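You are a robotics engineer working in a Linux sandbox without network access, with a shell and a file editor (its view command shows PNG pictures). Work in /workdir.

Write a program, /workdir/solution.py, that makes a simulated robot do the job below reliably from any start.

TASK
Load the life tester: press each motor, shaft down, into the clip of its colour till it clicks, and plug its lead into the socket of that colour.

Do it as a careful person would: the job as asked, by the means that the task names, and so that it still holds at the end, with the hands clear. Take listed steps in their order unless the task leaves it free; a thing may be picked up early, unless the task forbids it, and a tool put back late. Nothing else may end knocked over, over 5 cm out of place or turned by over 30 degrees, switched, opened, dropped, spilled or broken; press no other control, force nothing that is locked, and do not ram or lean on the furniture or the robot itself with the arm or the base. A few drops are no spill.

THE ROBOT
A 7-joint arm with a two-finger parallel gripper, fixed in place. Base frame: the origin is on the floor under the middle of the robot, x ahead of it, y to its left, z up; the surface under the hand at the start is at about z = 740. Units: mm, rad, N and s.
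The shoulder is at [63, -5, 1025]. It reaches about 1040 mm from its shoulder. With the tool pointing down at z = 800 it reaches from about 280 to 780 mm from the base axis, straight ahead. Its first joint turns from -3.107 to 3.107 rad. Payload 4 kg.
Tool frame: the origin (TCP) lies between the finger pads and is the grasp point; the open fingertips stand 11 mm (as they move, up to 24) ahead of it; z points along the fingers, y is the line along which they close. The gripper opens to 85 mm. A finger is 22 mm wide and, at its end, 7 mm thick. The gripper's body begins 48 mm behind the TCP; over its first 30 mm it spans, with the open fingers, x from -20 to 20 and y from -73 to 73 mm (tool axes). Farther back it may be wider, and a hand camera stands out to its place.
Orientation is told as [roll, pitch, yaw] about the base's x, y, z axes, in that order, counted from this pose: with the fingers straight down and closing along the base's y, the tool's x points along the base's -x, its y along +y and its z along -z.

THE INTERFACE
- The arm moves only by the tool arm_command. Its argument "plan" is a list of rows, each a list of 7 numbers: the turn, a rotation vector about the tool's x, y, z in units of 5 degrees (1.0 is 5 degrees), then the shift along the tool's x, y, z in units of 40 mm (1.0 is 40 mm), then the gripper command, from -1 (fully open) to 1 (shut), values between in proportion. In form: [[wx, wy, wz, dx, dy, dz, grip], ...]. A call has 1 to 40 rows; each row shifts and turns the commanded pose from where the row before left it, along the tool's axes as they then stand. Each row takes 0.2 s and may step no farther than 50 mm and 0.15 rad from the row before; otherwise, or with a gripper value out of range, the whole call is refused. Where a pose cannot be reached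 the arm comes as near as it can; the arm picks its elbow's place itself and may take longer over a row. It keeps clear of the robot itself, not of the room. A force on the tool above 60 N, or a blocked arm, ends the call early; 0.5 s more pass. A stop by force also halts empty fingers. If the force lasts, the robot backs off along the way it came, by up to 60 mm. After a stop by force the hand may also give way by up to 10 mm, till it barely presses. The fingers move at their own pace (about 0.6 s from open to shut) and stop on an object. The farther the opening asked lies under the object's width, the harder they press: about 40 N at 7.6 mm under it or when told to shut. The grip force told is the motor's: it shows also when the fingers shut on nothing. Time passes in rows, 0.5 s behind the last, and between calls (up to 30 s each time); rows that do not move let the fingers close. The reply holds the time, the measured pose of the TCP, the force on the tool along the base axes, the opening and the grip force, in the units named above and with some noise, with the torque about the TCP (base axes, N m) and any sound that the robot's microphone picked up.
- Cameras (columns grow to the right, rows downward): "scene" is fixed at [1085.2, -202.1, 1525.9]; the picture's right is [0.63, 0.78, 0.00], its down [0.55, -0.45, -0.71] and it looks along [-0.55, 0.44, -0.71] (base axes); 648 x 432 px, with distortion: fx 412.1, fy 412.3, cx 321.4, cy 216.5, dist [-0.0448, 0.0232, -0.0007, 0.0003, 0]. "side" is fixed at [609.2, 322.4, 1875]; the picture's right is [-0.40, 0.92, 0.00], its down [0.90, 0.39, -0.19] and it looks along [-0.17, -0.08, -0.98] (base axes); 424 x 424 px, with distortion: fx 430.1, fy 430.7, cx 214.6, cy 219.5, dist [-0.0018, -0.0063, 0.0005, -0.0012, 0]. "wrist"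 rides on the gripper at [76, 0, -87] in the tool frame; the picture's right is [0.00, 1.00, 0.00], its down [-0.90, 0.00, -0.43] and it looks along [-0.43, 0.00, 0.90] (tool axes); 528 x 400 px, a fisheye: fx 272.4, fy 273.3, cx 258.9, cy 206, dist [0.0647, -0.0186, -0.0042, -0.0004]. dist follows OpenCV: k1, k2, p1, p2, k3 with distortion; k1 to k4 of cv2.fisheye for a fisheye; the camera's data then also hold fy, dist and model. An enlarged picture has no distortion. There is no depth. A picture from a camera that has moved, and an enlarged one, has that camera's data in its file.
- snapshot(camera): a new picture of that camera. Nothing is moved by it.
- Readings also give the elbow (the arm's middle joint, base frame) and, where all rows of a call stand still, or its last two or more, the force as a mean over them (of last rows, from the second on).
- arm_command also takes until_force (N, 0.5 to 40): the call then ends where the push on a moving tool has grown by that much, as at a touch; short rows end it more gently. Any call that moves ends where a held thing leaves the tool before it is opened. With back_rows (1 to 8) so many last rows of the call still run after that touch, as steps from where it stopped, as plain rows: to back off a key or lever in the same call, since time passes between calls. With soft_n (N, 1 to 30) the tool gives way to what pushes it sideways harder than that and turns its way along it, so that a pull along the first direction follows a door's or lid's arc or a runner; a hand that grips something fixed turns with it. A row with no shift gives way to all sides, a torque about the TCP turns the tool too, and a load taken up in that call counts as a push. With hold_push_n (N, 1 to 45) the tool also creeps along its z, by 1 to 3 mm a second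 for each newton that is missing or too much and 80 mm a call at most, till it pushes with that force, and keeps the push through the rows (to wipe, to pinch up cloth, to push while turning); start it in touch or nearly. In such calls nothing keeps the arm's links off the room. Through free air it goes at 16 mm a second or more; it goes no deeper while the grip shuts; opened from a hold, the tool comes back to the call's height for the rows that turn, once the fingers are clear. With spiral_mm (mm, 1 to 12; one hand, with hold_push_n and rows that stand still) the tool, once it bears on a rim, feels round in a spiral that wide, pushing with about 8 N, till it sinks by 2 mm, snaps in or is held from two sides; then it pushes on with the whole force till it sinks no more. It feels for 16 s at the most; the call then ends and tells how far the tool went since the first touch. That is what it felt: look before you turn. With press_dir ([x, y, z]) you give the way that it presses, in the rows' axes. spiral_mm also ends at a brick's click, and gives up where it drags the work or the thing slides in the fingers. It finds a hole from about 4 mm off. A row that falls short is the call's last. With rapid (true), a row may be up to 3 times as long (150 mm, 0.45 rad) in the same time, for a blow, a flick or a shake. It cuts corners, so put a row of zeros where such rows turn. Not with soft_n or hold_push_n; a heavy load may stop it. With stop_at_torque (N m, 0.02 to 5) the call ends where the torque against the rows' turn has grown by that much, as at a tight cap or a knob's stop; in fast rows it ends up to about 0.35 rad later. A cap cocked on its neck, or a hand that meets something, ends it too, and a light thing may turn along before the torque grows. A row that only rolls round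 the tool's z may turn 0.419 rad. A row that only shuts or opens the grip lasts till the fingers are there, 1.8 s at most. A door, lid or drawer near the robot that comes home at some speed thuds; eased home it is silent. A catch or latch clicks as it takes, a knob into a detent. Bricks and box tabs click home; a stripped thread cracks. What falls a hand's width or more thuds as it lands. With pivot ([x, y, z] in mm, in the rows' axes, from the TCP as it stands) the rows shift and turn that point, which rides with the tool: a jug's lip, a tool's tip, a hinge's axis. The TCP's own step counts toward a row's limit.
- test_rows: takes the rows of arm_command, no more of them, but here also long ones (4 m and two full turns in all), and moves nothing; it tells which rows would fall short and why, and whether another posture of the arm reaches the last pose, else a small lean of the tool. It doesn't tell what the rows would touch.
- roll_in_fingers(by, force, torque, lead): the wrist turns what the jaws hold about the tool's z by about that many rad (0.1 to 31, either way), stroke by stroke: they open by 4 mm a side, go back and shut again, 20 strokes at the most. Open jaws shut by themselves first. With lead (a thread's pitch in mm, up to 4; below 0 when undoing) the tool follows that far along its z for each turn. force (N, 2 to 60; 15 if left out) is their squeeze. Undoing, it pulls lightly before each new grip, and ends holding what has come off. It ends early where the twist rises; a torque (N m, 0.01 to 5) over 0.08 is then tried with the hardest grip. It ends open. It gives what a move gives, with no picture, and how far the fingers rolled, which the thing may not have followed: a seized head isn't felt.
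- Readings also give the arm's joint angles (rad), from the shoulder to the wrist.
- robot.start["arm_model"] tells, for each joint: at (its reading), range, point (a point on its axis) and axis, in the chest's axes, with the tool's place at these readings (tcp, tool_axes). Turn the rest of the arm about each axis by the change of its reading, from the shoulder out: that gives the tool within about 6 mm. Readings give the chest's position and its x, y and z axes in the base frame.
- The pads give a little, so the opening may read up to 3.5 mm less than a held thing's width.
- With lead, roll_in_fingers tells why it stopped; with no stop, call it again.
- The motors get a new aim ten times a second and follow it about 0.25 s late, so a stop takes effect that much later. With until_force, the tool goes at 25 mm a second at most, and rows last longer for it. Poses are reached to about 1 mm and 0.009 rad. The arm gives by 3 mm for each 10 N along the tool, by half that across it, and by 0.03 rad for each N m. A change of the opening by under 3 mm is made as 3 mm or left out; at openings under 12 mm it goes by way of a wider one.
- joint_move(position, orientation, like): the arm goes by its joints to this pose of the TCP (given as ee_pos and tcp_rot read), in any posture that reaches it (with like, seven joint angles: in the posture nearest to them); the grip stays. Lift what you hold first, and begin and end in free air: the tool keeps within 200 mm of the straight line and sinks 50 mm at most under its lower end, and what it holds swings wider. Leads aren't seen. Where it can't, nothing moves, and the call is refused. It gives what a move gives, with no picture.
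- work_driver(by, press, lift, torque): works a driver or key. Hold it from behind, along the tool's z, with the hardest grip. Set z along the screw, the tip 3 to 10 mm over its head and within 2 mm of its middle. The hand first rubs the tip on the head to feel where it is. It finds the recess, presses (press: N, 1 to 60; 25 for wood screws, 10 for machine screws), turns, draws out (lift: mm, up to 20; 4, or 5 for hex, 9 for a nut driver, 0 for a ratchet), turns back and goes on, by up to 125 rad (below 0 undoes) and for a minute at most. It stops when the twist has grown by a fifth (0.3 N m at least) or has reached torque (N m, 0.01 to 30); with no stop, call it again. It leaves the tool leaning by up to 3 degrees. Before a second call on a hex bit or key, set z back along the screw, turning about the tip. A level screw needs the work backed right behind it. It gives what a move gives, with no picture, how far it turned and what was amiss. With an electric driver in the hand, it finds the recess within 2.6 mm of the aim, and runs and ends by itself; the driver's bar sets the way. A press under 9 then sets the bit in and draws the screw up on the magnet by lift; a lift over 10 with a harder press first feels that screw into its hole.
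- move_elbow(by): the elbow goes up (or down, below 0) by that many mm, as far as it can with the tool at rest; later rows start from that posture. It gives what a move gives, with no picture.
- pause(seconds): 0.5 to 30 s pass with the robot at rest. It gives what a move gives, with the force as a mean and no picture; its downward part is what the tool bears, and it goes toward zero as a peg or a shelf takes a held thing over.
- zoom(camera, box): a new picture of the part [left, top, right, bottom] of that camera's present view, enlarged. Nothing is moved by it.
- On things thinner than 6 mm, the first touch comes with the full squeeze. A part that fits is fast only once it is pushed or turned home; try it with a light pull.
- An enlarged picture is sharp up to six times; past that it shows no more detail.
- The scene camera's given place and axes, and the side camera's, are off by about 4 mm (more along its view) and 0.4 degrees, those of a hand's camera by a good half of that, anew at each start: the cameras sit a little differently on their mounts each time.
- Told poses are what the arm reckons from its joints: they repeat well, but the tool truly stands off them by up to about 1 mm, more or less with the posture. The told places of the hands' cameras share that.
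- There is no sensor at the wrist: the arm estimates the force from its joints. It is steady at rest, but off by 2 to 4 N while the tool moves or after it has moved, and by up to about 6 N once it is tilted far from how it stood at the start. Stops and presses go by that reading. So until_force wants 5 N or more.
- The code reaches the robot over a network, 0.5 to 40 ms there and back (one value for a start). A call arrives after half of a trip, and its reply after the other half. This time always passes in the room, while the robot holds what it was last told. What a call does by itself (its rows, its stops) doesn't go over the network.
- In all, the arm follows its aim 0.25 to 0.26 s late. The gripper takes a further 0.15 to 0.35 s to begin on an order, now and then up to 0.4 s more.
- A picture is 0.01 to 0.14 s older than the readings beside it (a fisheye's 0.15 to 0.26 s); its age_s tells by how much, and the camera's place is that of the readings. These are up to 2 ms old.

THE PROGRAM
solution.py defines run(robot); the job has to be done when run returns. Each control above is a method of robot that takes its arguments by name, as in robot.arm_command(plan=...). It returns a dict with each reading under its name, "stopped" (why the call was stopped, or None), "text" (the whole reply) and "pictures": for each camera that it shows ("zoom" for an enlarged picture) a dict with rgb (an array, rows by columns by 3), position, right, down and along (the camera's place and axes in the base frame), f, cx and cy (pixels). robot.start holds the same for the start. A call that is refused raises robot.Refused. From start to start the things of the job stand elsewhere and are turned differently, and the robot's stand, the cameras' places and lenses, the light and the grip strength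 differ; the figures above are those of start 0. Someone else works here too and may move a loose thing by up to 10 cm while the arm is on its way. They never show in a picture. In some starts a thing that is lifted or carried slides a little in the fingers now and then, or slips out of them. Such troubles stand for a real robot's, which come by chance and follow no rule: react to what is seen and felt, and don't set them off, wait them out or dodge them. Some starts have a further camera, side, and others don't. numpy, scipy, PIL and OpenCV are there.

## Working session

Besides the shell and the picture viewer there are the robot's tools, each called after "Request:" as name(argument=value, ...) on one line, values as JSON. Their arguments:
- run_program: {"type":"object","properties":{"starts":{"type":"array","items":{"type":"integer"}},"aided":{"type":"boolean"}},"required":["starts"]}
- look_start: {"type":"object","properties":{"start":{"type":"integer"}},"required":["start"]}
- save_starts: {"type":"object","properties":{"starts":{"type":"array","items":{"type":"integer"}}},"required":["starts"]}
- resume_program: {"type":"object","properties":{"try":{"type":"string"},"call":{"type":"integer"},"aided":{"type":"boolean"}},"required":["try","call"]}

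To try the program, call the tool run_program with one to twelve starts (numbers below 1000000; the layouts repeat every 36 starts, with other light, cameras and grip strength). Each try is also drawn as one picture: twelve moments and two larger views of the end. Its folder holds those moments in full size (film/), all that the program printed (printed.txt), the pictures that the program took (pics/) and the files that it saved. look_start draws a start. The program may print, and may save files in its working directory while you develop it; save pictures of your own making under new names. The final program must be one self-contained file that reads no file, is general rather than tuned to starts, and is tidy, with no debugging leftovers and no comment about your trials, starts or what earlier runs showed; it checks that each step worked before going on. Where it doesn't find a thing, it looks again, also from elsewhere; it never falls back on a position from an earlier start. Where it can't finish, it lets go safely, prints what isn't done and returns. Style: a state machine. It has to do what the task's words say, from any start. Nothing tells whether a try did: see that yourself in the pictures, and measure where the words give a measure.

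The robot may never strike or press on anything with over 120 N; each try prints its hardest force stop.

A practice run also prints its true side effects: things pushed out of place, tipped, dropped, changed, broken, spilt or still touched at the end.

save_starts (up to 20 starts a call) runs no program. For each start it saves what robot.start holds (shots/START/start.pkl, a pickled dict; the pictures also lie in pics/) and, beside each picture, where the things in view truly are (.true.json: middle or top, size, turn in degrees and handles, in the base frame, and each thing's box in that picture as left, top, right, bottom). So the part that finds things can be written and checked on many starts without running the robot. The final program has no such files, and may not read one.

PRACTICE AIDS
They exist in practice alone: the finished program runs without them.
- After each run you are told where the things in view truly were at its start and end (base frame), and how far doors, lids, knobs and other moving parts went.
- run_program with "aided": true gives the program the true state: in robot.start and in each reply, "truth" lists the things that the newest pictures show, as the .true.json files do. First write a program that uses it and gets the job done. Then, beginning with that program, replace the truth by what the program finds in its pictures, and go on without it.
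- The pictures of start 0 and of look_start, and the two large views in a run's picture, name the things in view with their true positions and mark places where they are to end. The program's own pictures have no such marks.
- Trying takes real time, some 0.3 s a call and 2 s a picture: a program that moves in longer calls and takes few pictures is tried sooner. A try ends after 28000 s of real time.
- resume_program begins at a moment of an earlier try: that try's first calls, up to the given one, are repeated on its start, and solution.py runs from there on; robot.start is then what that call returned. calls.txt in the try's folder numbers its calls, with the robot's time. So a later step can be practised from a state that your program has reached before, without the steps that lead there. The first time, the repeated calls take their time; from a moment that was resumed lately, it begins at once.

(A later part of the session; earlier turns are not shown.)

```bash
cd /workdir && wc -l src/*.py && cat build.sh lg.sh
```

```text
   84 src/a_base.py
  158 src/b_shapes.py
  200 src/c_view.py
  156 src/d_find.py
  238 src/e_arm.py
  343 src/f_plan.py
  577 src/g_job.py
   39 src/z_log.py
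 1795 total
#!/bin/bash
# build.sh dev [FORCING dict] | final
cd /workdir
if [ "$1" = final ]; then cat src/[a-y]_*.py | grep -v '#dbg$' > solution.py; else cat src/[a-z]_*.py > solution.py; [ -n "$2" ] && echo "FORCING=$2" >> solution.py; fi
python -m py_compile solution.py && wc -l solution.py
#!/bin/bash
# lg.sh RUN [regex]
grep -v '^\[.*\] >' /workdir/runs/$1*/log.txt | grep -E "${2:-.}" | sed 's/; the commanded pose now lies on the row.*//; s/stopped in row/stop/; s/the force on the tool changed by as much as was asked/F/; s/array//g; s/  */ /g; s/\[ /[/g' | cut -c1-${3:-130}
```

```bash
cd /workdir && cat src/g_job.py
```

```text
# ---------------------------------------------------------------- the job

Sighting = namedtuple("Sighting", "pose match view")
LOOSE, STANDING, SEATED, PLUGGED = range(4)
SURVEY = [(-170, -340), (-170, 0), (-170, 340), (70, 340), (70, -340), (190, 0), (220, 300), (220, -300)]
PLUG_PLACES = [(-140, 0), (-90, 130), (-90, -130), (40, 0), (40, 150), (40, -150), (160, 0)]
MOST_SETBACKS = 9


class Channel:
    """How far the motor and the plug of one colour are, and what went wrong with them."""

    def __init__(self, colour):
        self.colour, self.stage, self.sightings = colour, LOOSE, []
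        self.failed, self.setbacks, self.shifts = Counter(), 0, 0
        self.twist, self.inspected, self.last_place = 0.0, False, None

    @property
    def motor(self):
        """Where its loose motor most likely lies."""
        return self.sightings[0].pose if self.stage == LOOSE and self.sightings else None

    @property
    def side(self):
        """From which side to look: another one after each setback."""
        return (0, 1.1, -1.1)[self.setbacks % 3]

    def reach(self, stage):
        self.stage, self.shifts, self.sightings = stage, 0, []
        self.failed.clear()


class Job:
    """A state machine: each state is a method that gives the next one."""

    def __init__(self, robot):
        self.start, self.arm = robot.start, Arm(robot)
        self.channels = [Channel(colour) for colour in COLOURS]
        self.tester = self.relief = self.planner = None
        self.channel = self.shape = self.thing = self.plan = self.onward = self.held = None
        self.retreat = []

    # -------- helpers

    @property
    def colour(self):
        return self.channel.colour

    def at_stage(self, *stages):
        return [channel for channel in self.channels if channel.stage in stages]

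    def look(self, point, distance, field, **how):
        """Takes a picture, and notes the things and the loose motors in it."""
        view = self.arm.look(point, distance, field, **how)
        self.relief.note(view)
        for channel in self.at_stage(LOOSE):
            kept = [old for old in channel.sightings if not view.shows(motor_bulk(old.pose, 10)).all()]
            new = [Sighting(pose, match, view) for pose, match in find_motors(view, channel.colour)
                   if match > 0.27 and self.tester.on_bench(pose([13, 0, 0]))]
            channel.sightings = sorted(kept + new, key=lambda sighting: -sighting.match)
        return view

    def make_room(self, own):
        lying = [motor_bulk(other.motor) for other in self.channels if other.motor and other is not self.channel]
        standing = [motor_bulk(self.tester.seated(other.colour)) for other in self.at_stage(STANDING, SEATED, PLUGGED)]
        self.relief.prepare(own, lying, standing)

    def hinders(self, other, channel):
        """Whether another motor lies where this channel's lead has to go."""
        return (other is not channel and other.motor is not None and other.setbacks < 3 and other.shifts < 2
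                and channel.stage == LOOSE and self.tester.in_lane(channel.colour, other.motor(grid((0, 27)))).any())

    def done_side(self):
        """The side of the present clip (1 for the tester's left) where leads are least in the way of later work."""
        y = self.tester.clips[self.colour]
        to_come = [self.tester.clips[other.colour] - y for other in self.at_stage(LOOSE, STANDING, SEATED)]
        return -np.sign(sum(1 / off for off in to_come if off))

    def holding(self):
        return self.arm.width > self.plan.grip.width - 4

    def can_follow(self, *path):
        """Whether the arm can go on along a path, with room for the hand at its end."""
        spare, _ = self.arm.joints.rate([[station_of(self.arm.aim, path[0][3]), *path]], self.arm.posture)
        room = self.relief.clearance(path[-1:], self.plan.grip.width)
        dbg('  can', spare * 10, room)  #dbg
        return spare[0] > 0 and room[0] > -2

    def let_go(self, back=35):
        """Opens the fingers and draws them back."""
        self.arm.grip(self.plan.grip.opening)
        self.arm.move(drawn_back(self.arm.station, back), step=15)

    def setback(self, why):
        """Counts a failed step against the present colour."""
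        dbg('SETBACK', self.colour, why, self.arm.width)  #dbg
        self.channel.setbacks += 1
        return self.choose

    # -------- states: the tester

    def find_tester(self):
        arm, pictures = self.arm, self.start["pictures"]
        place = camera_place(View(pictures["wrist"], arm.tool(CAMERA)), arm.tool)
        arm.camera = CAMERA if place is None else place
        rows = [clip_row(View(picture)) for picture in pictures.values()]
        places = [rough_tester(row).p for row in sorted(filter(None, rows), key=lambda row: -len(row[1]))]
        places += [600 * level(bearing) + UP * (BENCH + RIM_HEIGHT) for bearing in (0, 0.5, -0.5, 1, -1)]
        while places and self.tester is None:
            view = arm.look(places.pop(0), 380, 480, side=1.4)
            row = clip_row(view)
            if row and len(row[1]) < len(COLOURS):
                view = arm.look(rough_tester(row).p, 450, 640, side=1.0)
                row = clip_row(view)
            if row and len(row[1]) == len(COLOURS):
                self.tester = self.measure_tester(view, row)
        if self.tester is None:
            return None
        self.relief = Relief(self.tester)
        self.planner = Planner(arm.joints, self.tester, self.relief)
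        side = 1 if wrap(heading_of(self.tester.pose.p) - self.tester.pose.heading) > -0.1 else -1
        self.channels.sort(key=lambda channel: -side * self.tester.clips[channel.colour])
        return self.survey

    def measure_tester(self, view, row):
        """Fits the clips in two opposite views, so that the camera's errors cancel, and reads the sockets' stripes."""
        pose, steps = rough_tester(row), np.arange(-8, 8.1)
        order = sorted(COLOURS, key=lambda colour: -pose.local(row[1][colour])[1])
        views, clips = [view, self.arm.look(pose.p, 380, 480, side=-1.4)], clips_shape(order, SLOTS)
        fits = [fit([v], clips, slide(v, clips, pose, grid(steps, steps))[0], (3, 3, 1, 0, 0, 0.02), (3, 2, 1, 0.7))
                for v in views]
        dbg('tester', [(p.p, round(p.heading, 4), round(s, 2)) for p, s in fits])  #dbg
        good = [pose for pose, share in fits if share > 0.6]
        if not good:
            return None
        pose = upright([*np.mean([p.p[:2] for p in good], 0), BENCH + RIM_HEIGHT], heading_of(sum(p.R[:, 0] for p in good)))
        face = pose.nudged([FACE, 0, SOCKET_HEIGHT - RIM_HEIGHT, 0, 0, 0])
        view = self.arm.look(face.p, 420, 440, lean=0.6 * pose.R[:, 0])
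        matches = [[slide(view, socket_shape(colour), face, grid([0], [y], steps / 2) @ pose.R.T)[1] for y in SLOTS]
                   for colour in order]
        dbg('sockets', np.array(matches).argmax(1), np.array(matches).max(1))  #dbg
        sockets = SLOTS[linear_sum_assignment(matches, maximize=True)[1]]
        return Tester(pose, dict(zip(order, SLOTS)), dict(zip(order, sockets)))

    def survey(self):
        for x, y in SURVEY[:5]:
            self.look(self.tester.pose([x, y, 10 - RIM_HEIGHT]), 420, 450)
        return self.choose

    def choose(self):
        """Finishes one channel after the other, along the row as far as the lanes before them are clear."""
        def rank(channel):
            hindered = any(self.hinders(other, channel) for other in self.channels)
            hinders = any(self.hinders(channel, other) for other in self.channels)
            return channel.setbacks // 3 * (channel.stage != STANDING), channel.stage == LOOSE, hindered, hindered and not hinders

        hopeful = [channel for channel in self.at_stage(LOOSE, STANDING, SEATED) if channel.setbacks < MOST_SETBACKS]
        if not hopeful:
            return self.inspect
        self.channel = min(hopeful, key=rank)
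        return (self.find_motor, self.turn_motor, self.find_plug)[self.channel.stage]

    # -------- taking things up

    def hover(self, settle):
        """Goes over the thing as planned and gives where it is seen from there, if it is."""
        arm, plan, was = self.arm, self.plan, self.thing.pose
        dbg('plan', self.colour, len(plan.path), round(float(plan.cost), 1), np.array(plan.grip[1:]), 'turn', round(float(plan.path[-1][3] - plan.path[0][3]), 1), 'lean', round(float(wrap(plan.path[-1][3] - self.tester.pose.heading - np.pi)), 2))  #dbg
        if not arm.go_over(plan.path[0], plan.posture):
            return None
        arm.opening = plan.grip.opening
        if not arm.move(shifted(plan.path[1], UP * 42), rest=2):
            return None
        seen, match = refind(arm.zoom(was([plan.grip.along, 0, 0]), 85), self.shape, was, settle)
        dbg('hover', was.local(seen.p), round(seen.p[2], 1), 'pitch', round(-seen.R[2, 0], 2), 'roll', round(roll_of(seen), 2), round(match, 2))  #dbg
        return seen if match > 0.5 * self.thing.match else None

    def take(self, seen, play=None):
        """Grips the thing and tells whether it is held: square between the pads, if the play of its width is given."""
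        arm, grip = self.arm, self.plan.grip
        grasp = seen and grasp_at(seen, grip)
        if grasp is None:
            return False
        arm.adjust(shifted(grasp, UP * 28))
        arm.adjust(grasp, until_force=8)
        dbg('down', arm.tool.p - grasp[:3], arm.force)  #dbg
        if arm.tool.p[2] > grasp[2] + 2.5:
            return False
        self.held = arm.tool.inverse() * seen
        arm.grip(0)
        dbg('width', arm.width)  #dbg
        if play is None:
            return self.holding() and arm.width < grip.width + 13
        across = self.held.R[:, 1]
        square = Rot.align_vectors([[0, np.sign(across[1]), 0]], [across])[0].as_matrix()
        self.held = Pose(self.held.p * [1, 0, 1], square @ self.held.R)
        return abs(arm.width - grip.width) < play

    def missed(self):
        """The grip didn't take: lets go, and makes the next try a different one."""
        self.channel.failed.update([self.plan.grip[2:]] + ["direct"] * (self.arm.opening == 0 and self.holding()))
        self.arm.grip(self.plan.grip.opening)
        return self.setback("missed")

    def see_held(self, view, furthest):
        """Finds the thing in the fingers anew; tells whether it is there with the pads not too far along it."""
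        keep('held', (self.shape.paints, self.held.p, self.held.R))  #dbg
        held = self.holding() and in_fingers(view, self.shape, self.held)
        self.held = held or self.held
        dbg('reach', held and round(pads_reach(held, self.plan.grip.width), 1))  #dbg
        return bool(held) and pads_reach(held, self.plan.grip.width) < furthest

    def set_down(self, station):
        """Lowers what is held till it touches or is there, and lets go."""
        for _ in range(3):
            height = self.arm.tool.p[2]
            if self.arm.move(station, step=10, until_force=8) or height - self.arm.tool.p[2] < 2:
                break
        self.channel.last_place = self.arm.tool(self.held.p)
        if self.channel.stage == LOOSE:
            self.channel.sightings = [Sighting(self.arm.tool * self.held, 0, None)]
        self.let_go()

    def dropped(self):
        """A carry was cut short: takes what is still held back to a free place and sets it down."""
        if self.holding():
            self.arm.move(*self.retreat[:-1], step=20, until_force=15)
        self.set_down(self.retreat[-1] if self.holding() else self.arm.station)
        return self.setback("dropped")

    def moved_aside(self):
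        del self.channel.failed["direct"]
        self.channel.shifts += 1
        return self.choose if self.channel.shifts < 2 else self.setback("moved again")

    # -------- states: motors

    def find_motor(self):
        channel = self.channel
        for _ in range(4):
            if not channel.sightings:
                break
            hint = channel.sightings.pop(0).pose([12, 0, 0])
            hint[2] = BENCH + MOTOR_RADIUS
            view = self.look(hint, 290, 210, side=channel.side)
            best = next((seen for seen in channel.sightings if seen.view is view), None)
            dbg('motor', self.colour, hint, best and (best.pose.p, round(best.match, 2)))  #dbg
            if best and best.match > 0.35 and np.linalg.norm(best.pose([12, 0, 0]) - hint) < 45:
                self.thing, self.shape, channel.last_place = best, motor_shape(self.colour), hint
                return self.plan_motor
            if not best:
                self.look(hint, 420, 400)
        return self.search_motor

    def search_motor(self):
        self.channel.sightings = []
        places = [self.tester.pose([x, y, 10 - RIM_HEIGHT]) for x, y in SURVEY]
        for place in sorted(places, key=lambda p: np.linalg.norm(p - self.arm.tool.p)):
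            self.look(place, 420, 450, side=self.channel.side)
            if any(seen.match > 0.36 for seen in self.channel.sightings):
                self.channel.failed["search"] += 1
                if self.channel.failed["search"] % 3:
                    return self.find_motor
                break
        self.channel.setbacks += 1
        dbg('SETBACK', self.colour, 'not found')  #dbg
        return self.find_plug

    def plan_motor(self):
        channel, motor = self.channel, self.thing.pose
        self.make_room(motor_bulk(motor, 1.5))
        deadlock = any(self.hinders(o, channel) for o in self.channels) and any(self.hinders(channel, o) for o in self.channels)
        direct = self.thing.match > 0.5 and not channel.failed["direct"] and not deadlock
        waiting = [other.colour for other in self.at_stage(LOOSE) if other is not channel] * deadlock
        direct = direct and self.planner.stand_motor(self.colour, motor, channel.failed, self.done_side())
        legs = direct or self.planner.shift_motor(motor, channel.failed, waiting)
        if FORCE('hoist', channel): legs = None  #dbg
        channel.failed["grasp"] += 1
        if not legs or channel.failed["grasp"] % 4 == 0:
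            return self.find_plug
        self.plan, self.onward = legs
        if not self.take(self.hover(settle_motor), 1.2 if direct else None):
            return self.missed
        del channel.failed["grasp"]
        return (self.carry_motor if direct else self.lay_motor) if self.lift() else self.dropped

    def lift(self):
        """Lifts what is held till its lead hangs free, and brings it to where the second leg begins."""
        arm, path = self.arm, self.plan.path
        self.retreat = [path[2], path[1]]
        return (arm.move(*path[2:4], until_force=10) and arm.move(path[4])
                and arm.travel(self.onward.path[0], self.onward.posture) and arm.stay(5) and self.holding())

    def lay_motor(self):
        path = self.onward.path
        self.retreat = path[2:]
        if not self.arm.move(*path[1:3], step=20, rest=1):
            return self.dropped
        self.set_down(path[3])
        return self.moved_aside

    def carry_motor(self):
        arm, path = self.arm, self.onward.path
        self.retreat = [path[2], at_height(path[2], BENCH + 20)]
        if not arm.move(*path[1:3], step=15):
            return self.dropped
        self.retreat.insert(0, path[3])
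        return self.stand_motor if arm.move(path[3]) and arm.move(path[4], until_force=10, rest=2) else self.dropped

    def stand_motor(self):
        """Sets the motor into its clip's mouth."""
        arm, clip = self.arm, self.tester.clip(self.colour)
        for spiral in (4, 6, 9):
            view = arm.zoom(clip.p + UP * 20, 100)
            if not self.see_held(view, 19):
                break
            seen, share = fit([view], clips_shape([self.colour], [0]), clip, (1, 1, 0.7, 0, 0, 0), (3, 2, 1, 0.7))
            dbg('stand', 'clip', clip.local(seen.p), round(share, 2))  #dbg

            def sunk():
                x, y, z = seen.local(arm.tool(self.held([MOTOR_BODY, 0, 0])))
                dbg('  sunk', np.array([x, y, z]), arm.force)  #dbg
                return arm.clicked or (np.hypot(x, y) < 4.5 and -10.5 < z < -3.5)

            angles = shaft_down(self.held, arm.station[3])
            over, mouth, home = (station_with(seen.p + UP * z, angles, self.held.p) for z in (48, MOTOR_BODY + 4, CAP_LOOSE))
            if not self.can_follow(over, home):
                break
            arm.listen()
            arm.adjust(over, until_force=10)
            if arm.adjust(mouth, until_force=10):
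                arm.move(shifted(arm.station, -17 * UP), step=1.5, until_force=8)
            if not sunk() and self.holding():
                arm.feel(-UP, spiral)
            if sunk() and self.holding():
                self.let_go(55)
                self.channel.twist, self.channel.last_place = wrap(clip.heading - angles[0]), clip.p
                self.channel.reach(SEATED if arm.clicked else STANDING)
                return self.turn_motor
            arm.move(over, until_force=15, rest=2)
        return self.dropped

    def turn_motor(self):
        """Takes the standing motor from above and turns the twist out of its lead."""
        arm, channel, clip = self.arm, self.channel, self.tester.clip(self.colour)
        strokes = max(int(np.ceil(abs(channel.twist) / 1.15)), 1)
        self.plan = plan = self.planner.turn_motor(self.colour, channel.twist / strokes)
        if not (plan and arm.go_over(plan.path[0], plan.posture)):
            return self.setback("can't reach the clip")
        arm.opening = plan.grip.opening
        arm.move(shifted(plan.path[1], UP * 38), rest=2)
        clip, match = in_clip(arm.zoom(clip.p + UP * 10, 85), self.colour, clip)
        dbg('in clip', self.tester.clip(self.colour).local(clip.p), round(match, 2), 'twist', round(channel.twist, 2), plan.grip[4:])  #dbg
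        start, end = (on_cap(clip, CAP_LOOSE, plan.grip, station[3]) for station in plan.path[1:3])
        above = shifted(end, UP * (plan.grip.along + 5) + 7 * np.sign(plan.grip.tilt) * level(end[3]))
        arm.adjust(shifted(start, UP * 28))
        arm.adjust(start, until_force=8)
        for left in reversed(range(strokes)):
            arm.grip(0)
            dbg('width', arm.width, arm.force)  #dbg
            if not self.holding():
                self.let_go()
                channel.reach(LOOSE)
                return self.setback("no motor in the clip")
            if FORCE('unload', channel): channel.failed["click"] = 2  #dbg
            if channel.failed["click"] > 1:
                self.held = arm.tool.inverse() * clip * stood(CAP_LOOSE)
                return self.unload_motor
            arm.adjust(end, stop_at_torque=0.8)
            arm.grip(plan.grip.opening)
            arm.adjust(start if left else above)
        channel.twist = 0.0
        return self.press_motor

    def press_motor(self):
        """Presses the motor home with the fingertips, its lead between them."""
        arm, channel = self.arm, self.channel
        arm.listen()
        arm.grip(12.5)
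        arm.push(-UP, 7)
        arm.move(shifted(arm.station, UP * 5))
        self.let_go(40)
        dbg('truth', TRUTH(self.colour + ' test'), arm.clicked)  #dbg
        if channel.stage == STANDING and not arm.clicked:
            channel.failed["click"] += 1
            return self.setback("no click")
        channel.reach(max(channel.stage, SEATED))
        return self.choose

    def unload_motor(self):
        """Pulls at a motor that gives no click: it is either fast already, or is laid down for a new try."""
        arm = self.arm
        if not (arm.move(shifted(arm.station, UP * 45), step=3, until_force=35) and self.holding()):
            self.let_go()
            self.channel.reach(SEATED)
            return self.choose
        self.channel.reach(LOOSE)
        before = shifted(arm.station, -110 * self.tester.pose.R[:, 0])
        self.retreat = [before, at_height(before, BENCH + 20)]
        return self.dropped

    # -------- states: plugs

    def find_plug(self):
        """Looks round the motor for its plug."""
        channel, clip = self.channel, self.tester.clip(self.colour)
        around = channel.last_place if channel.stage == LOOSE and channel.last_place is not None else clip.p
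        for x, y in PLUG_PLACES:
            hint = Pose([*around[:2], BENCH + 6], clip.R)([x, y, 0])
            for _ in range(2):
                view = self.look(hint, 290, 200 + 30 * (channel.setbacks % 3), side=channel.side)
                found = (one for one in find_plugs(view, self.colour) if self.tester.on_bench(one[0]([-10, 0, 0])))
                pose, match = next(found, (None, 0))
                dbg('plug', self.colour, pose and (clip.local(pose.p), round(wrap(pose.heading - clip.heading - np.pi), 2), round(roll_of(pose), 2)), round(match, 2))  #dbg
                if match < 0.3:
                    break
                if match > 0.4 and np.linalg.norm(pose.p - hint) < 70:
                    self.thing, self.shape = Sighting(pose, match, view), plug_shape(self.colour)
                    self.make_room(plug_bulk(pose, 3))
                    return self.hoist_motor if channel.stage == LOOSE else self.plan_plug
                hint = pose.p
        return self.setback("plug not found")

    def hoist_motor(self):
        """Lifts a motor that the fingers can't get at by its plug."""
        legs = self.planner.hoist_motor(self.thing.pose, self.channel.failed)
        if not legs:
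            return self.setback("no way to take it")
        self.plan, self.onward = legs
        if not self.take(self.hover(settle_plug)):
            return self.missed
        return self.lay_motor if self.lift() else self.dropped

    def plan_plug(self):
        channel, plug = self.channel, self.thing.pose
        self.plan = not channel.failed["direct"] and self.planner.insert_plug(self.colour, plug, channel.failed, self.done_side())
        if self.plan:
            seen = self.hover(settle_plug)
            if seen and abs(roll_of(seen)) > 0.8:
                self.thing = Sighting(seen, 0, None)
                return self.tip_plug
            return self.carry_plug if self.take(seen, min(0.5 + 0.4 * channel.shifts, 1.3)) else self.missed
        self.plan = self.planner.shift_plug(self.colour, plug, channel.failed)
        if not self.plan:
            del channel.failed["direct"]
            return self.setback("no way to take the plug")
        return self.shift_plug if self.take(self.hover(settle_plug)) else self.missed

    def tip_plug(self):
        """Tips a plug over that lies on its edge; where that doesn't do, it is to be laid elsewhere."""
        arm, failed = self.arm, self.channel.failed
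        arc = self.planner.tip_plug(self.thing.pose, arm.station[3], (1, -1, -1, 1)[failed["edge"] % 4])
        failed["edge"] += 1
        failed["direct"] += arc is None or failed["edge"] % 3 == 0
        if arc:
            arm.opening = 0
            arm.move(shifted(arc[0], UP * 15), rest=4)
            if arm.adjust(arc[0], until_force=14):
                arm.move(*arc[1:], step=2)
            arm.move(shifted(arm.station, UP * 25), step=5)
            arm.opening = self.plan.grip.opening
        return self.choose if failed["edge"] < 3 else self.setback("plug on edge")

    def shift_plug(self):
        arm, path = self.arm, self.plan.path
        self.retreat = [path[2], path[1]]
        if not (arm.move(path[2], until_force=8) and arm.move(path[3], step=15, rest=1)):
            return self.dropped
        self.set_down(path[4])
        return self.moved_aside

    def carry_plug(self):
        arm, path = self.arm, self.plan.path
        self.retreat = [path[3], path[2], path[1]]
        if arm.move(path[2], until_force=8) and arm.move(path[3], step=15, rest=1) and arm.move(path[4], until_force=8, rest=2):
            return self.insert_plug
        return self.dropped

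    def insert_plug(self):
        arm, socket = self.arm, self.tester.socket(self.colour)
        way = socket.R[:, 0]
        for spiral in (0, 4, 7):
            view = arm.zoom(socket([-12, 0, 3]), 85)
            if not self.see_held(view, 2):
                break
            seen, share = fit([view], socket_shape(self.colour), socket, (1, 1.5, 0.2, 0, 0, 0.003), (3, 2, 1, 0.7))
            dbg('insert', 'socket', socket.local(seen.p), round(share, 2))  #dbg

            def depth():
                dbg('  entered', seen.local(arm.tool(self.held([8, 0, 0]))), arm.force)  #dbg
                return seen.local(arm.tool(self.held([PLUG_NOSE, 0, 0])))[0]

            angles = nose_level(self.held, socket.heading + np.pi)
            before, mouth = (station_with(seen([x, 0, 0]), angles, self.held.p) for x in (-18, -PLUG_NOSE - 4))
            if not self.can_follow(before, mouth):
                break
            arm.listen()
            arm.adjust(before)
            arm.adjust(mouth)
            arm.move(shifted(arm.station, 14 * way), step=1.5, until_force=8)
            if (depth() < 1.5 or spiral) and not arm.clicked:
                arm.feel(way, spiral or 3)
            blocked = pads_reach(self.held, PLUG_WIDTH) > -1.5
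            if FORCE('back', self.channel): blocked = True  #dbg
            if depth() > 1 and not blocked:
                arm.push(way, 6)
            if arm.clicked:
                self.let_go()
                dbg('truth', TRUTH(self.colour + '-'), arm.heard)  #dbg
                self.channel.reach(PLUGGED)
                return self.choose
            if depth() > 1.5 and (spiral or blocked):
                self.let_go()
                return self.push_plug
            arm.move(before, step=10, rest=2)
        return self.dropped

    def push_plug(self):
        """Pushes a plug that sticks in its socket home from behind, its lead between the fingertips."""
        arm, way = self.arm, self.tester.pose.R[:, 0]
        self.plan = plan = self.planner.push_plug(self.colour)
        arm.listen()
        if plan and arm.go_over(plan.path[0], plan.posture):
            arm.opening = plan.grip.opening
            arm.move(shifted(plan.path[1], UP * 30), rest=2)
            arm.zoom(self.tester.socket(self.colour)([-12, 0, 3]), 85)  #dbg
            if arm.adjust(plan.path[1], until_force=8) and arm.move(plan.path[2], until_force=8):
                arm.grip(6)
                if not arm.move(shifted(arm.station, 16 * way), step=1.5, until_force=8):
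                    dbg('touch', self.tester.socket(self.colour).local(arm.tool.p))  #dbg
                    arm.push(way, 6)
                arm.move(shifted(arm.station, -3 * way))
            self.let_go()
        dbg('truth', TRUTH(self.colour + '-'), arm.heard)  #dbg
        if not arm.clicked and self.channel.stage < PLUGGED:
            return self.setback("no click")
        self.channel.reach(PLUGGED)
        return self.choose

    # -------- states: the end

    def inspect(self):
        """Looks at each finished channel once more, and takes up what has worked loose."""
        self.channel = channel = next((one for one in self.at_stage(PLUGGED) if not one.inspected), None)
        if channel is None:
            self.arm.rise()
            return None
        clip, socket = self.tester.clip(self.colour), self.tester.socket(self.colour)
        for side in (0, 1.1, -1.1):
            view = self.arm.look(socket([10, 0, 25]), 250, 130, side=side, lean=0.6 * clip.R[:, 0])
            seen, motor_match = in_clip(view, self.colour, clip)
            gap, match = in_socket(view, self.colour, Pose(socket.p + seen.p - clip.p, socket.R))
            dbg('seen', self.colour, round(motor_match, 2), round(gap, 1), round(match, 2))  #dbg
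            if match > 0.2 and gap < 2.5:
                break
        if match < 0.12:
            channel.reach(SEATED)
            return self.setback("plug out")
        channel.inspected = True
        if gap > 2.5:
            return self.push_plug
        return self.turn_motor if self.arm.heard["pop"] or motor_match < 0.4 else self.inspect


def run(robot):
    job = Job(robot)
    state = job.find_tester
    while state:
        dbg('>', state.__name__)  #dbg
        state = state()
    for channel in job.channels:
        if channel.stage < SEATED:
            print(f"Not done: the {channel.colour} motor is not home in its clip.")
        if channel.stage < PLUGGED:
            print(f"Not done: the {channel.colour} lead is not plugged in.")
```

```bash
cd /workdir && cat src/a_base.py src/e_arm.py src/z_log.py
```

```text
"""Load the life tester: press each motor into the clip of its colour, then plug its lead in.

Units are mm, rad, N and s; colour hues are in degrees.
"""
import re
from collections import Counter, namedtuple
from functools import cache, cached_property
from itertools import combinations, islice, product

import cv2
import numpy as np
from scipy.optimize import linear_sum_assignment
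from scipy.spatial import ConvexHull
from scipy.spatial.transform import Rotation as Rot

UP = np.array([0.0, 0.0, 1.0])
BENCH = 740.0
# Each paint's hue, how far below and above that it may lie, and the saturation at which it counts as pale.
HUES = {"red": (0, 5, 8, 0.22), "orange": (16, 8, 11, 0.26), "yellow": (39, 11, 14, 0.3),
        "green": (132, 30, 30, 0.22), "blue": (225, 24, 24, 0.22)}
LEAD_HUE = (350, 14, 7, 0.22)
COLOURS = (*HUES, "black")


# ---------------------------------------------------------------- geometry

def unit(v):
    return np.asarray(v, float) / np.linalg.norm(v, axis=-1, keepdims=True)


def wrap(angle):
    return (angle + np.pi) % (2 * np.pi) - np.pi


def level(heading):
    return np.array([np.cos(heading), np.sin(heading), 0.0])


def heading_of(v):
    return np.arctan2(v[1], v[0])


def turn(rotvec):
    return Rot.from_rotvec(rotvec).as_matrix()


def ramp(x, zero, one):
    return np.clip((x - zero) / (one - zero), 0, 1)


def grid(xs, ys=(0,), zs=(0,)):
    return np.array(list(product(xs, ys, zs)), float)


class Pose:
    """A place and three axes (the columns of R)."""

    def __init__(self, p, R):
        self.p, self.R = np.array(p, float), np.array(R, float)

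    def __call__(self, local):
        return np.asarray(local, float) @ self.R.T + self.p

    def __mul__(self, other):
        return Pose(self(other.p), self.R @ other.R)

    def local(self, points):
        return (np.asarray(points, float) - self.p) @ self.R

    def inverse(self):
        return Pose(-self.p @ self.R, self.R.T)

    def nudged(self, x):
        """Shifted by x[:3] and turned by x[3:], both in its own axes."""
        return self * Pose(x[:3], turn(x[3:]))

    @property
    def heading(self):
        return heading_of(self.R[:, 0])


def upright(p, heading):
    return Pose(p, turn(UP * heading))


# ---------------------------------------------------------------- the arm

# A station is a pose of the tool as (x, y, z, heading, roll, tilt). The heading is that of the camera's
# side, and the tilt swings the fingers from straight down toward it. A path is a list of stations.
FLIP = np.diag([1.0, -1.0, -1.0])
TRAVEL_HEIGHT = 930.0
SPARE = 0.12


def axes_at(stations):
    return Rot.from_euler("ZXY", np.asarray(stations)[..., 3:] * [1, 1, -1]).as_matrix() @ FLIP


def pose_at(station):
    return Pose(station[:3], axes_at(station))


def station_of(pose, near=0.0):
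    heading, roll, pitch = Rot.from_matrix(pose.R @ FLIP).as_euler("ZXY")
    return np.array([*pose.p, near + wrap(heading - near), roll, -pitch])


def station_with(point, angles, held):
    """The station with these angles that brings a point of the tool's frame to this place."""
    station = np.array([0, 0, 0, *angles], float)
    station[:3] = point - axes_at(station) @ held
    return station


def shifted(station, by):
    return station + [*by, 0, 0, 0]


def drawn_back(station, by):
    return shifted(station, -by * axes_at(station)[:, 2])


def at_height(station, z):
    return shifted(station, UP * (z - station[2]))


def steps_between(a, b, step, angle):
    gap = np.abs(b - a)
    return max(1, int(np.ceil(max(np.linalg.norm(gap[..., :3], axis=-1).max() / step,
                                  np.linalg.norm(gap[..., 3:], axis=-1).max() / angle))))


def tool_in(reply):
    return Pose(reply["ee_pos"], Rot.from_euler("xyz", reply["tcp_rot"]).as_matrix() * [-1, 1, -1])


class Joints:
    """The arm's kinematics, for many postures at once."""

    def __init__(self, start):
        model, chest = start["arm_model"], Pose(start["chest position"], np.array(start["chest axes"]).T)
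        self.zero, (self.low, self.high) = np.array(model["at"]), np.array(model["range"]).T
        self.points, self.axes = chest(model["point"]), unit(np.array(model["axis"]) @ chest.R.T)
        self.tool = Pose(chest(model["tcp"]), tool_in(start).R)

    def forward(self, q):
        R, shift, points, axes = np.eye(3)[None], np.zeros((len(q), 3)), [], []
        for point, axis, angles in zip(self.points, self.axes, (q - self.zero).T):
            points.append(R @ point + shift)
            axes.append(R @ axis + 0 * shift)
            R = R @ turn(np.outer(angles, axis))
            shift = points[-1] - R @ point
        return R @ self.tool.p + shift, R @ self.tool.R, np.stack(points, 1), np.stack(axes, 1)

    def follow(self, q, stations, rounds):
        """The postures that the least joint motion leads to, and what each has to spare to its limits."""
        aim = axes_at(stations)
        for _ in range(rounds):
            p, R, points, axes = self.forward(q)
            miss = np.hstack([(stations[:, :3] - p) / 300, Rot.from_matrix(aim @ R.transpose(0, 2, 1)).as_rotvec()])
            Jt = np.concatenate([np.cross(axes, p[:, None] - points) / 300, axes], 2)
            move = (Jt @ np.linalg.solve(Jt.transpose(0, 2, 1) @ Jt + 1e-3 * np.eye(6), miss[..., None]))[..., 0]
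            q = np.clip(q + move / np.maximum(1, 2 * np.abs(move).max(1, keepdims=True)), self.low, self.high)
        off_base = (np.linalg.norm(points[:, 5, :2], axis=1) - 170) / 200
        spare = np.minimum(np.minimum(q - self.low, self.high - q).min(1), off_base)
        return q, spare - 30 * np.linalg.norm(miss, axis=1)

    def seeds(self, stations):
        bearing = np.arctan2(stations[:, 1], stations[:, 0] - self.points[1, 0])
        twist = wrap(stations[:, 3] - bearing)
        twists = [np.clip(twist, -2.8, 2.8), np.where(np.abs(twist) > 2, -np.sign(twist) * 2.8, twist)]
        return np.array([np.stack(np.broadcast_arrays(bearing + swing / 2, 0.8, swing, 1.3, -0.6 * swing, 1.1, roll), 1)
                         for swing in (0, -0.55, 0.55, -1.1, 1.1) for roll in twists])

    def rate(self, paths, posture=None):
        """For each path: the least that the joints have to spare, and the posture to begin in."""
        paths = np.array(paths)
        first = self.seeds(paths[:, 0]) if posture is None else np.tile(posture, (1, len(paths), 1))
        many = np.tile(paths, (len(first), 1, 1))
        first, spare = self.follow(first.reshape(-1, 7), many[:, 0], 20)
        q = first.copy()
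        for k in range(paths.shape[1] - 1):
            n = steps_between(paths[:, k], paths[:, k + 1], 100, 0.3)
            for share in np.arange(1, n + 1) / n:
                live = spare > -0.1
                if live.any():
                    q[live], now = self.follow(q[live], many[live, k] * (1 - share) + many[live, k + 1] * share, 4)
                    spare[live] = np.minimum(spare[live], now)
        spare, first = spare.reshape(-1, len(paths)), first.reshape(-1, len(paths), 7)
        best = (np.minimum(spare, 0.45) - 0.05 * np.abs(first[..., 2])).argmax(0), np.arange(len(paths))
        return spare[best], first[best]


class Arm:
    """Moves the robot, keeps its newest readings and takes its pictures."""

    def __init__(self, robot):
        self.robot, self.joints = robot, Joints(robot.start)
        self.wrist, self.camera = View(robot.start["pictures"]["wrist"]), CAMERA
        self.opening, self.heard, self.tints = OPEN, Counter(), []
        self.note(robot.start)
        self.aim = self.tool

    def note(self, reply):
        self.tool, self.posture = tool_in(reply), np.array(reply["joint angles"])
        self.width, self.force = reply["width"], np.array(reply.get("mean force", reply["ft_force"]))
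        text = reply.get("text", "")
        self.heard.update(re.findall("click|pop", " ".join(re.findall("heard:.*", text)).replace("snap", "click")))
        cut_short = bool(reply.get("stopped")) or "out of reach" in text
        if cut_short or "now the measured one" in text:
            self.aim = self.tool
        return not cut_short

    @property
    def clicked(self):
        return self.heard["click"] > 0

    def listen(self):
        """Forgets the clicks heard so far."""
        self.heard["click"] = 0

    def row(self, to):
        step = self.aim.inverse() * to
        self.aim = to
        turned = Rot.from_matrix(step.R).as_rotvec()
        return [*(turned / np.radians(5)).tolist(), *(step.p / 40).tolist(), 1 - 2 * self.opening / OPEN]

    def move(self, *path, step=40.0, angle=0.12, rest=0, **options):
        """Goes along the path and tells whether it came to its end."""
        stations = [station_of(self.aim, path[0][3])]
        for to in path:
            stations += list(np.linspace(stations[-1], to, steps_between(stations[-1], to, step, angle) + 1)[1:])
        stations = stations[1:] + stations[-1:] * rest
        for k in range(0, len(stations), 40):
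            if not self.note(self.robot.arm_command(plan=[self.row(pose_at(s)) for s in stations[k:k + 40]], **options)):
                return False
        return True

    def adjust(self, station, **options):
        """A short move that also makes up for how far the tool now stands off its aim."""
        return self.move(station_of(pose_at(station) * self.tool.inverse() * self.aim), rest=1, **options)

    def feel(self, way, spiral):
        """Feels round for a hole that lies along this way."""
        self.stay(3, hold_push_n=10, press_dir=(way @ self.aim.R).tolist(), spiral_mm=spiral)
        self.aim = self.tool

    def push(self, way, distance):
        """Pushes what is held along a way, harder and harder till it clicks, and eases off again."""
        self.move(shifted(self.station, way * (distance + 22)), step=2, until_force=34)
        dbg('  push', self.tool.p, self.force, self.clicked)  #dbg
        for _ in range(14):
            if self.clicked or -self.force @ way > 47 or not self.move(shifted(self.station, 3 * way), rest=1):
                break
        dbg('  push', self.tool.p, self.force, self.clicked)  #dbg
        for _ in range(4):
            if -self.force @ way > 6:
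                self.move(shifted(self.station, way * (self.force @ way) / 3.5), rest=1)
        dbg('  eased', self.tool.p, self.force, self.clicked)  #dbg

    def stay(self, rows=1, **options):
        return self.note(self.robot.arm_command(plan=[self.row(self.aim)] * rows, **options))

    def grip(self, opening):
        self.opening = opening
        self.stay()

    @property
    def station(self):
        return station_of(self.aim)

    def rise(self, z=TRAVEL_HEIGHT):
        return self.aim.p[2] > z - 2 or self.move(at_height(self.station, z), until_force=10)

    def travel(self, station, posture, splits=2):
        """Goes by the joints, high over the bench, and tells whether it got there."""
        pose = pose_at(station)
        try:
            reply = self.robot.joint_move(position=pose.p.tolist(), like=posture.tolist(),
                                          orientation=Rot.from_matrix(pose.R * [-1, 1, -1]).as_euler("xyz").tolist())
        except self.robot.Refused:
            between = (self.posture + posture)[None] / 2
            p, R, _, _ = self.joints.forward(between)
            halfway = at_height(station_of(Pose(p[0], R[0])), max(p[0, 2], TRAVEL_HEIGHT + 70))
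            between, _ = self.joints.follow(between, halfway[None], 10)
            return splits > 0 and self.travel(halfway, between[0], splits - 1) and self.travel(station, posture, splits - 1)
        self.aim = pose
        return self.note(reply)

    def go_over(self, station, posture):
        return self.rise() and self.travel(station, posture)

    def zoom(self, point, field, of_bench=False):
        """An enlarged picture of the hand's camera that spans about so many mm round a point."""
        self.wrist.pose = self.tool * Pose(self.camera, CAMERA_AXES)
        half = np.clip(self.wrist.focal[0] * np.arctan(field / 2 / np.linalg.norm(point - self.wrist.pose.p)), 40, 150)
        middle = np.clip(self.wrist.project(point), half, self.wrist.size - half)
        box = [int(v) for v in (*(middle - half), *(middle + half))]
        picture = self.robot.zoom(camera="wrist", box=box)["pictures"]["zoom"]
        if of_bench:
            self.tints.append(tint_of(picture))
        return View(picture, self.tool(self.camera), self.tool, self.width, np.median(self.tints, 0))

    def look(self, point, distance, field, side=0.0, lean=(0, 0, 0)):
        """A picture of a point from above, leaning about so, with the camera's side turned so far from outward."""
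        outward, options = heading_of(point), []
        for slant, off_axis, swing in product((0, 0.15, 0.3, 0.5, -0.15), (0.2, 0.42), (0, -1.2, 1.2, -2.3, 2.3)):
            ray = unit(level(outward) * np.tan(slant) + lean - UP)
            heading = outward + side + swing
            angles = (heading, np.arcsin(ray @ level(heading + np.pi / 2)),
                      np.arcsin(ray @ level(heading)) + 0.44 - off_axis)
            station = station_with(point - ray * distance, angles, self.camera)
            options.append((3 * abs(slant) + 0.15 * abs(swing) + 0.3 * off_axis,
                            at_height(station, max(station[2], TRAVEL_HEIGHT))))
        spare, postures = self.joints.rate([[station] for _, station in options])
        self.rise()
        for k in np.argsort([cost for cost, _ in options] + 20 * np.maximum(SPARE + 0.08 - spare, 0))[:3]:
            if self.travel(options[k][1], postures[k]):
                break
        self.stay()
        return self.zoom(point, field, of_bench=True)



import pickle as _pk, traceback as _tb
_LOG=[]; _TXT=[]
np.set_printoptions(precision=1,suppress=True,linewidth=250,legacy='1.25')
_KEEP=[]; _FORCED=set()
FORCING={}
def keep(*a): _KEEP.append((len(_LOG)-1,*a))
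def FORCE(what,ch):
    if ch.colour in FORCING.get(what,()) and (what,ch.colour) not in _FORCED: _FORCED.add((what,ch.colour)); dbg('FORCED',what); return True
def dbg(*a): _TXT.append(f'[{len(_LOG)-1}] '+' '.join(str(x) for x in a))
class _Spy:
    def __init__(s,r): s.r=r; s.start=r.start; s.Refused=r.Refused; _LOG.append(('start',{},_strip(r.start)))
    def __getattr__(s,name):
        def call(**kw):
            try: out=getattr(s.r,name)(**kw)
            except s.r.Refused as e:
                _LOG.append((name,kw,'REFUSED '+str(e))); dbg('REFUSED',name,str(e)[:150]); raise
            _LOG.append((name,kw,_strip(out)))
            ex=[l for l in out.get('text','').split('\n') if l.startswith(('heard','stopped')) or 'out of reach' in l]
            if ex: dbg('  !',' | '.join(ex).replace('; the commanded pose is now the measured one',' (=)')[:200])
            return out
        return call
def _strip(r):
    r=dict(r)
    if 'pictures' in r: r['pictures']={k:dict(p,rgb=cv2.imencode('.png',np.asarray(p['rgb'],np.uint8))[1]) for k,p in r['pictures'].items()}
    return r
_run=run
def run(robot):
    s=_Spy(robot)
    try: _run(s)
    except Exception: dbg(_tb.format_exc()); print('CRASH',_tb.format_exc()[-300:])
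    finally:
        _pk.dump(_LOG,open('log.pkl','wb')); _pk.dump(_KEEP,open('keep.pkl','wb')); open('log.txt','w').write('\n'.join(_TXT)+'\n')
        print('calls',len(_LOG),'setbacks',[t.split('SETBACK ')[1] for t in _TXT if 'SETBACK' in t][:12])
def TRUTH(name):
    for n,kw,r in _LOG[::-1]:
        if isinstance(r,dict) and r.get('truth'):
            return [(t['centre'],t.get('yaw')) for t in r['truth'] if t['name'].startswith(name)]
```

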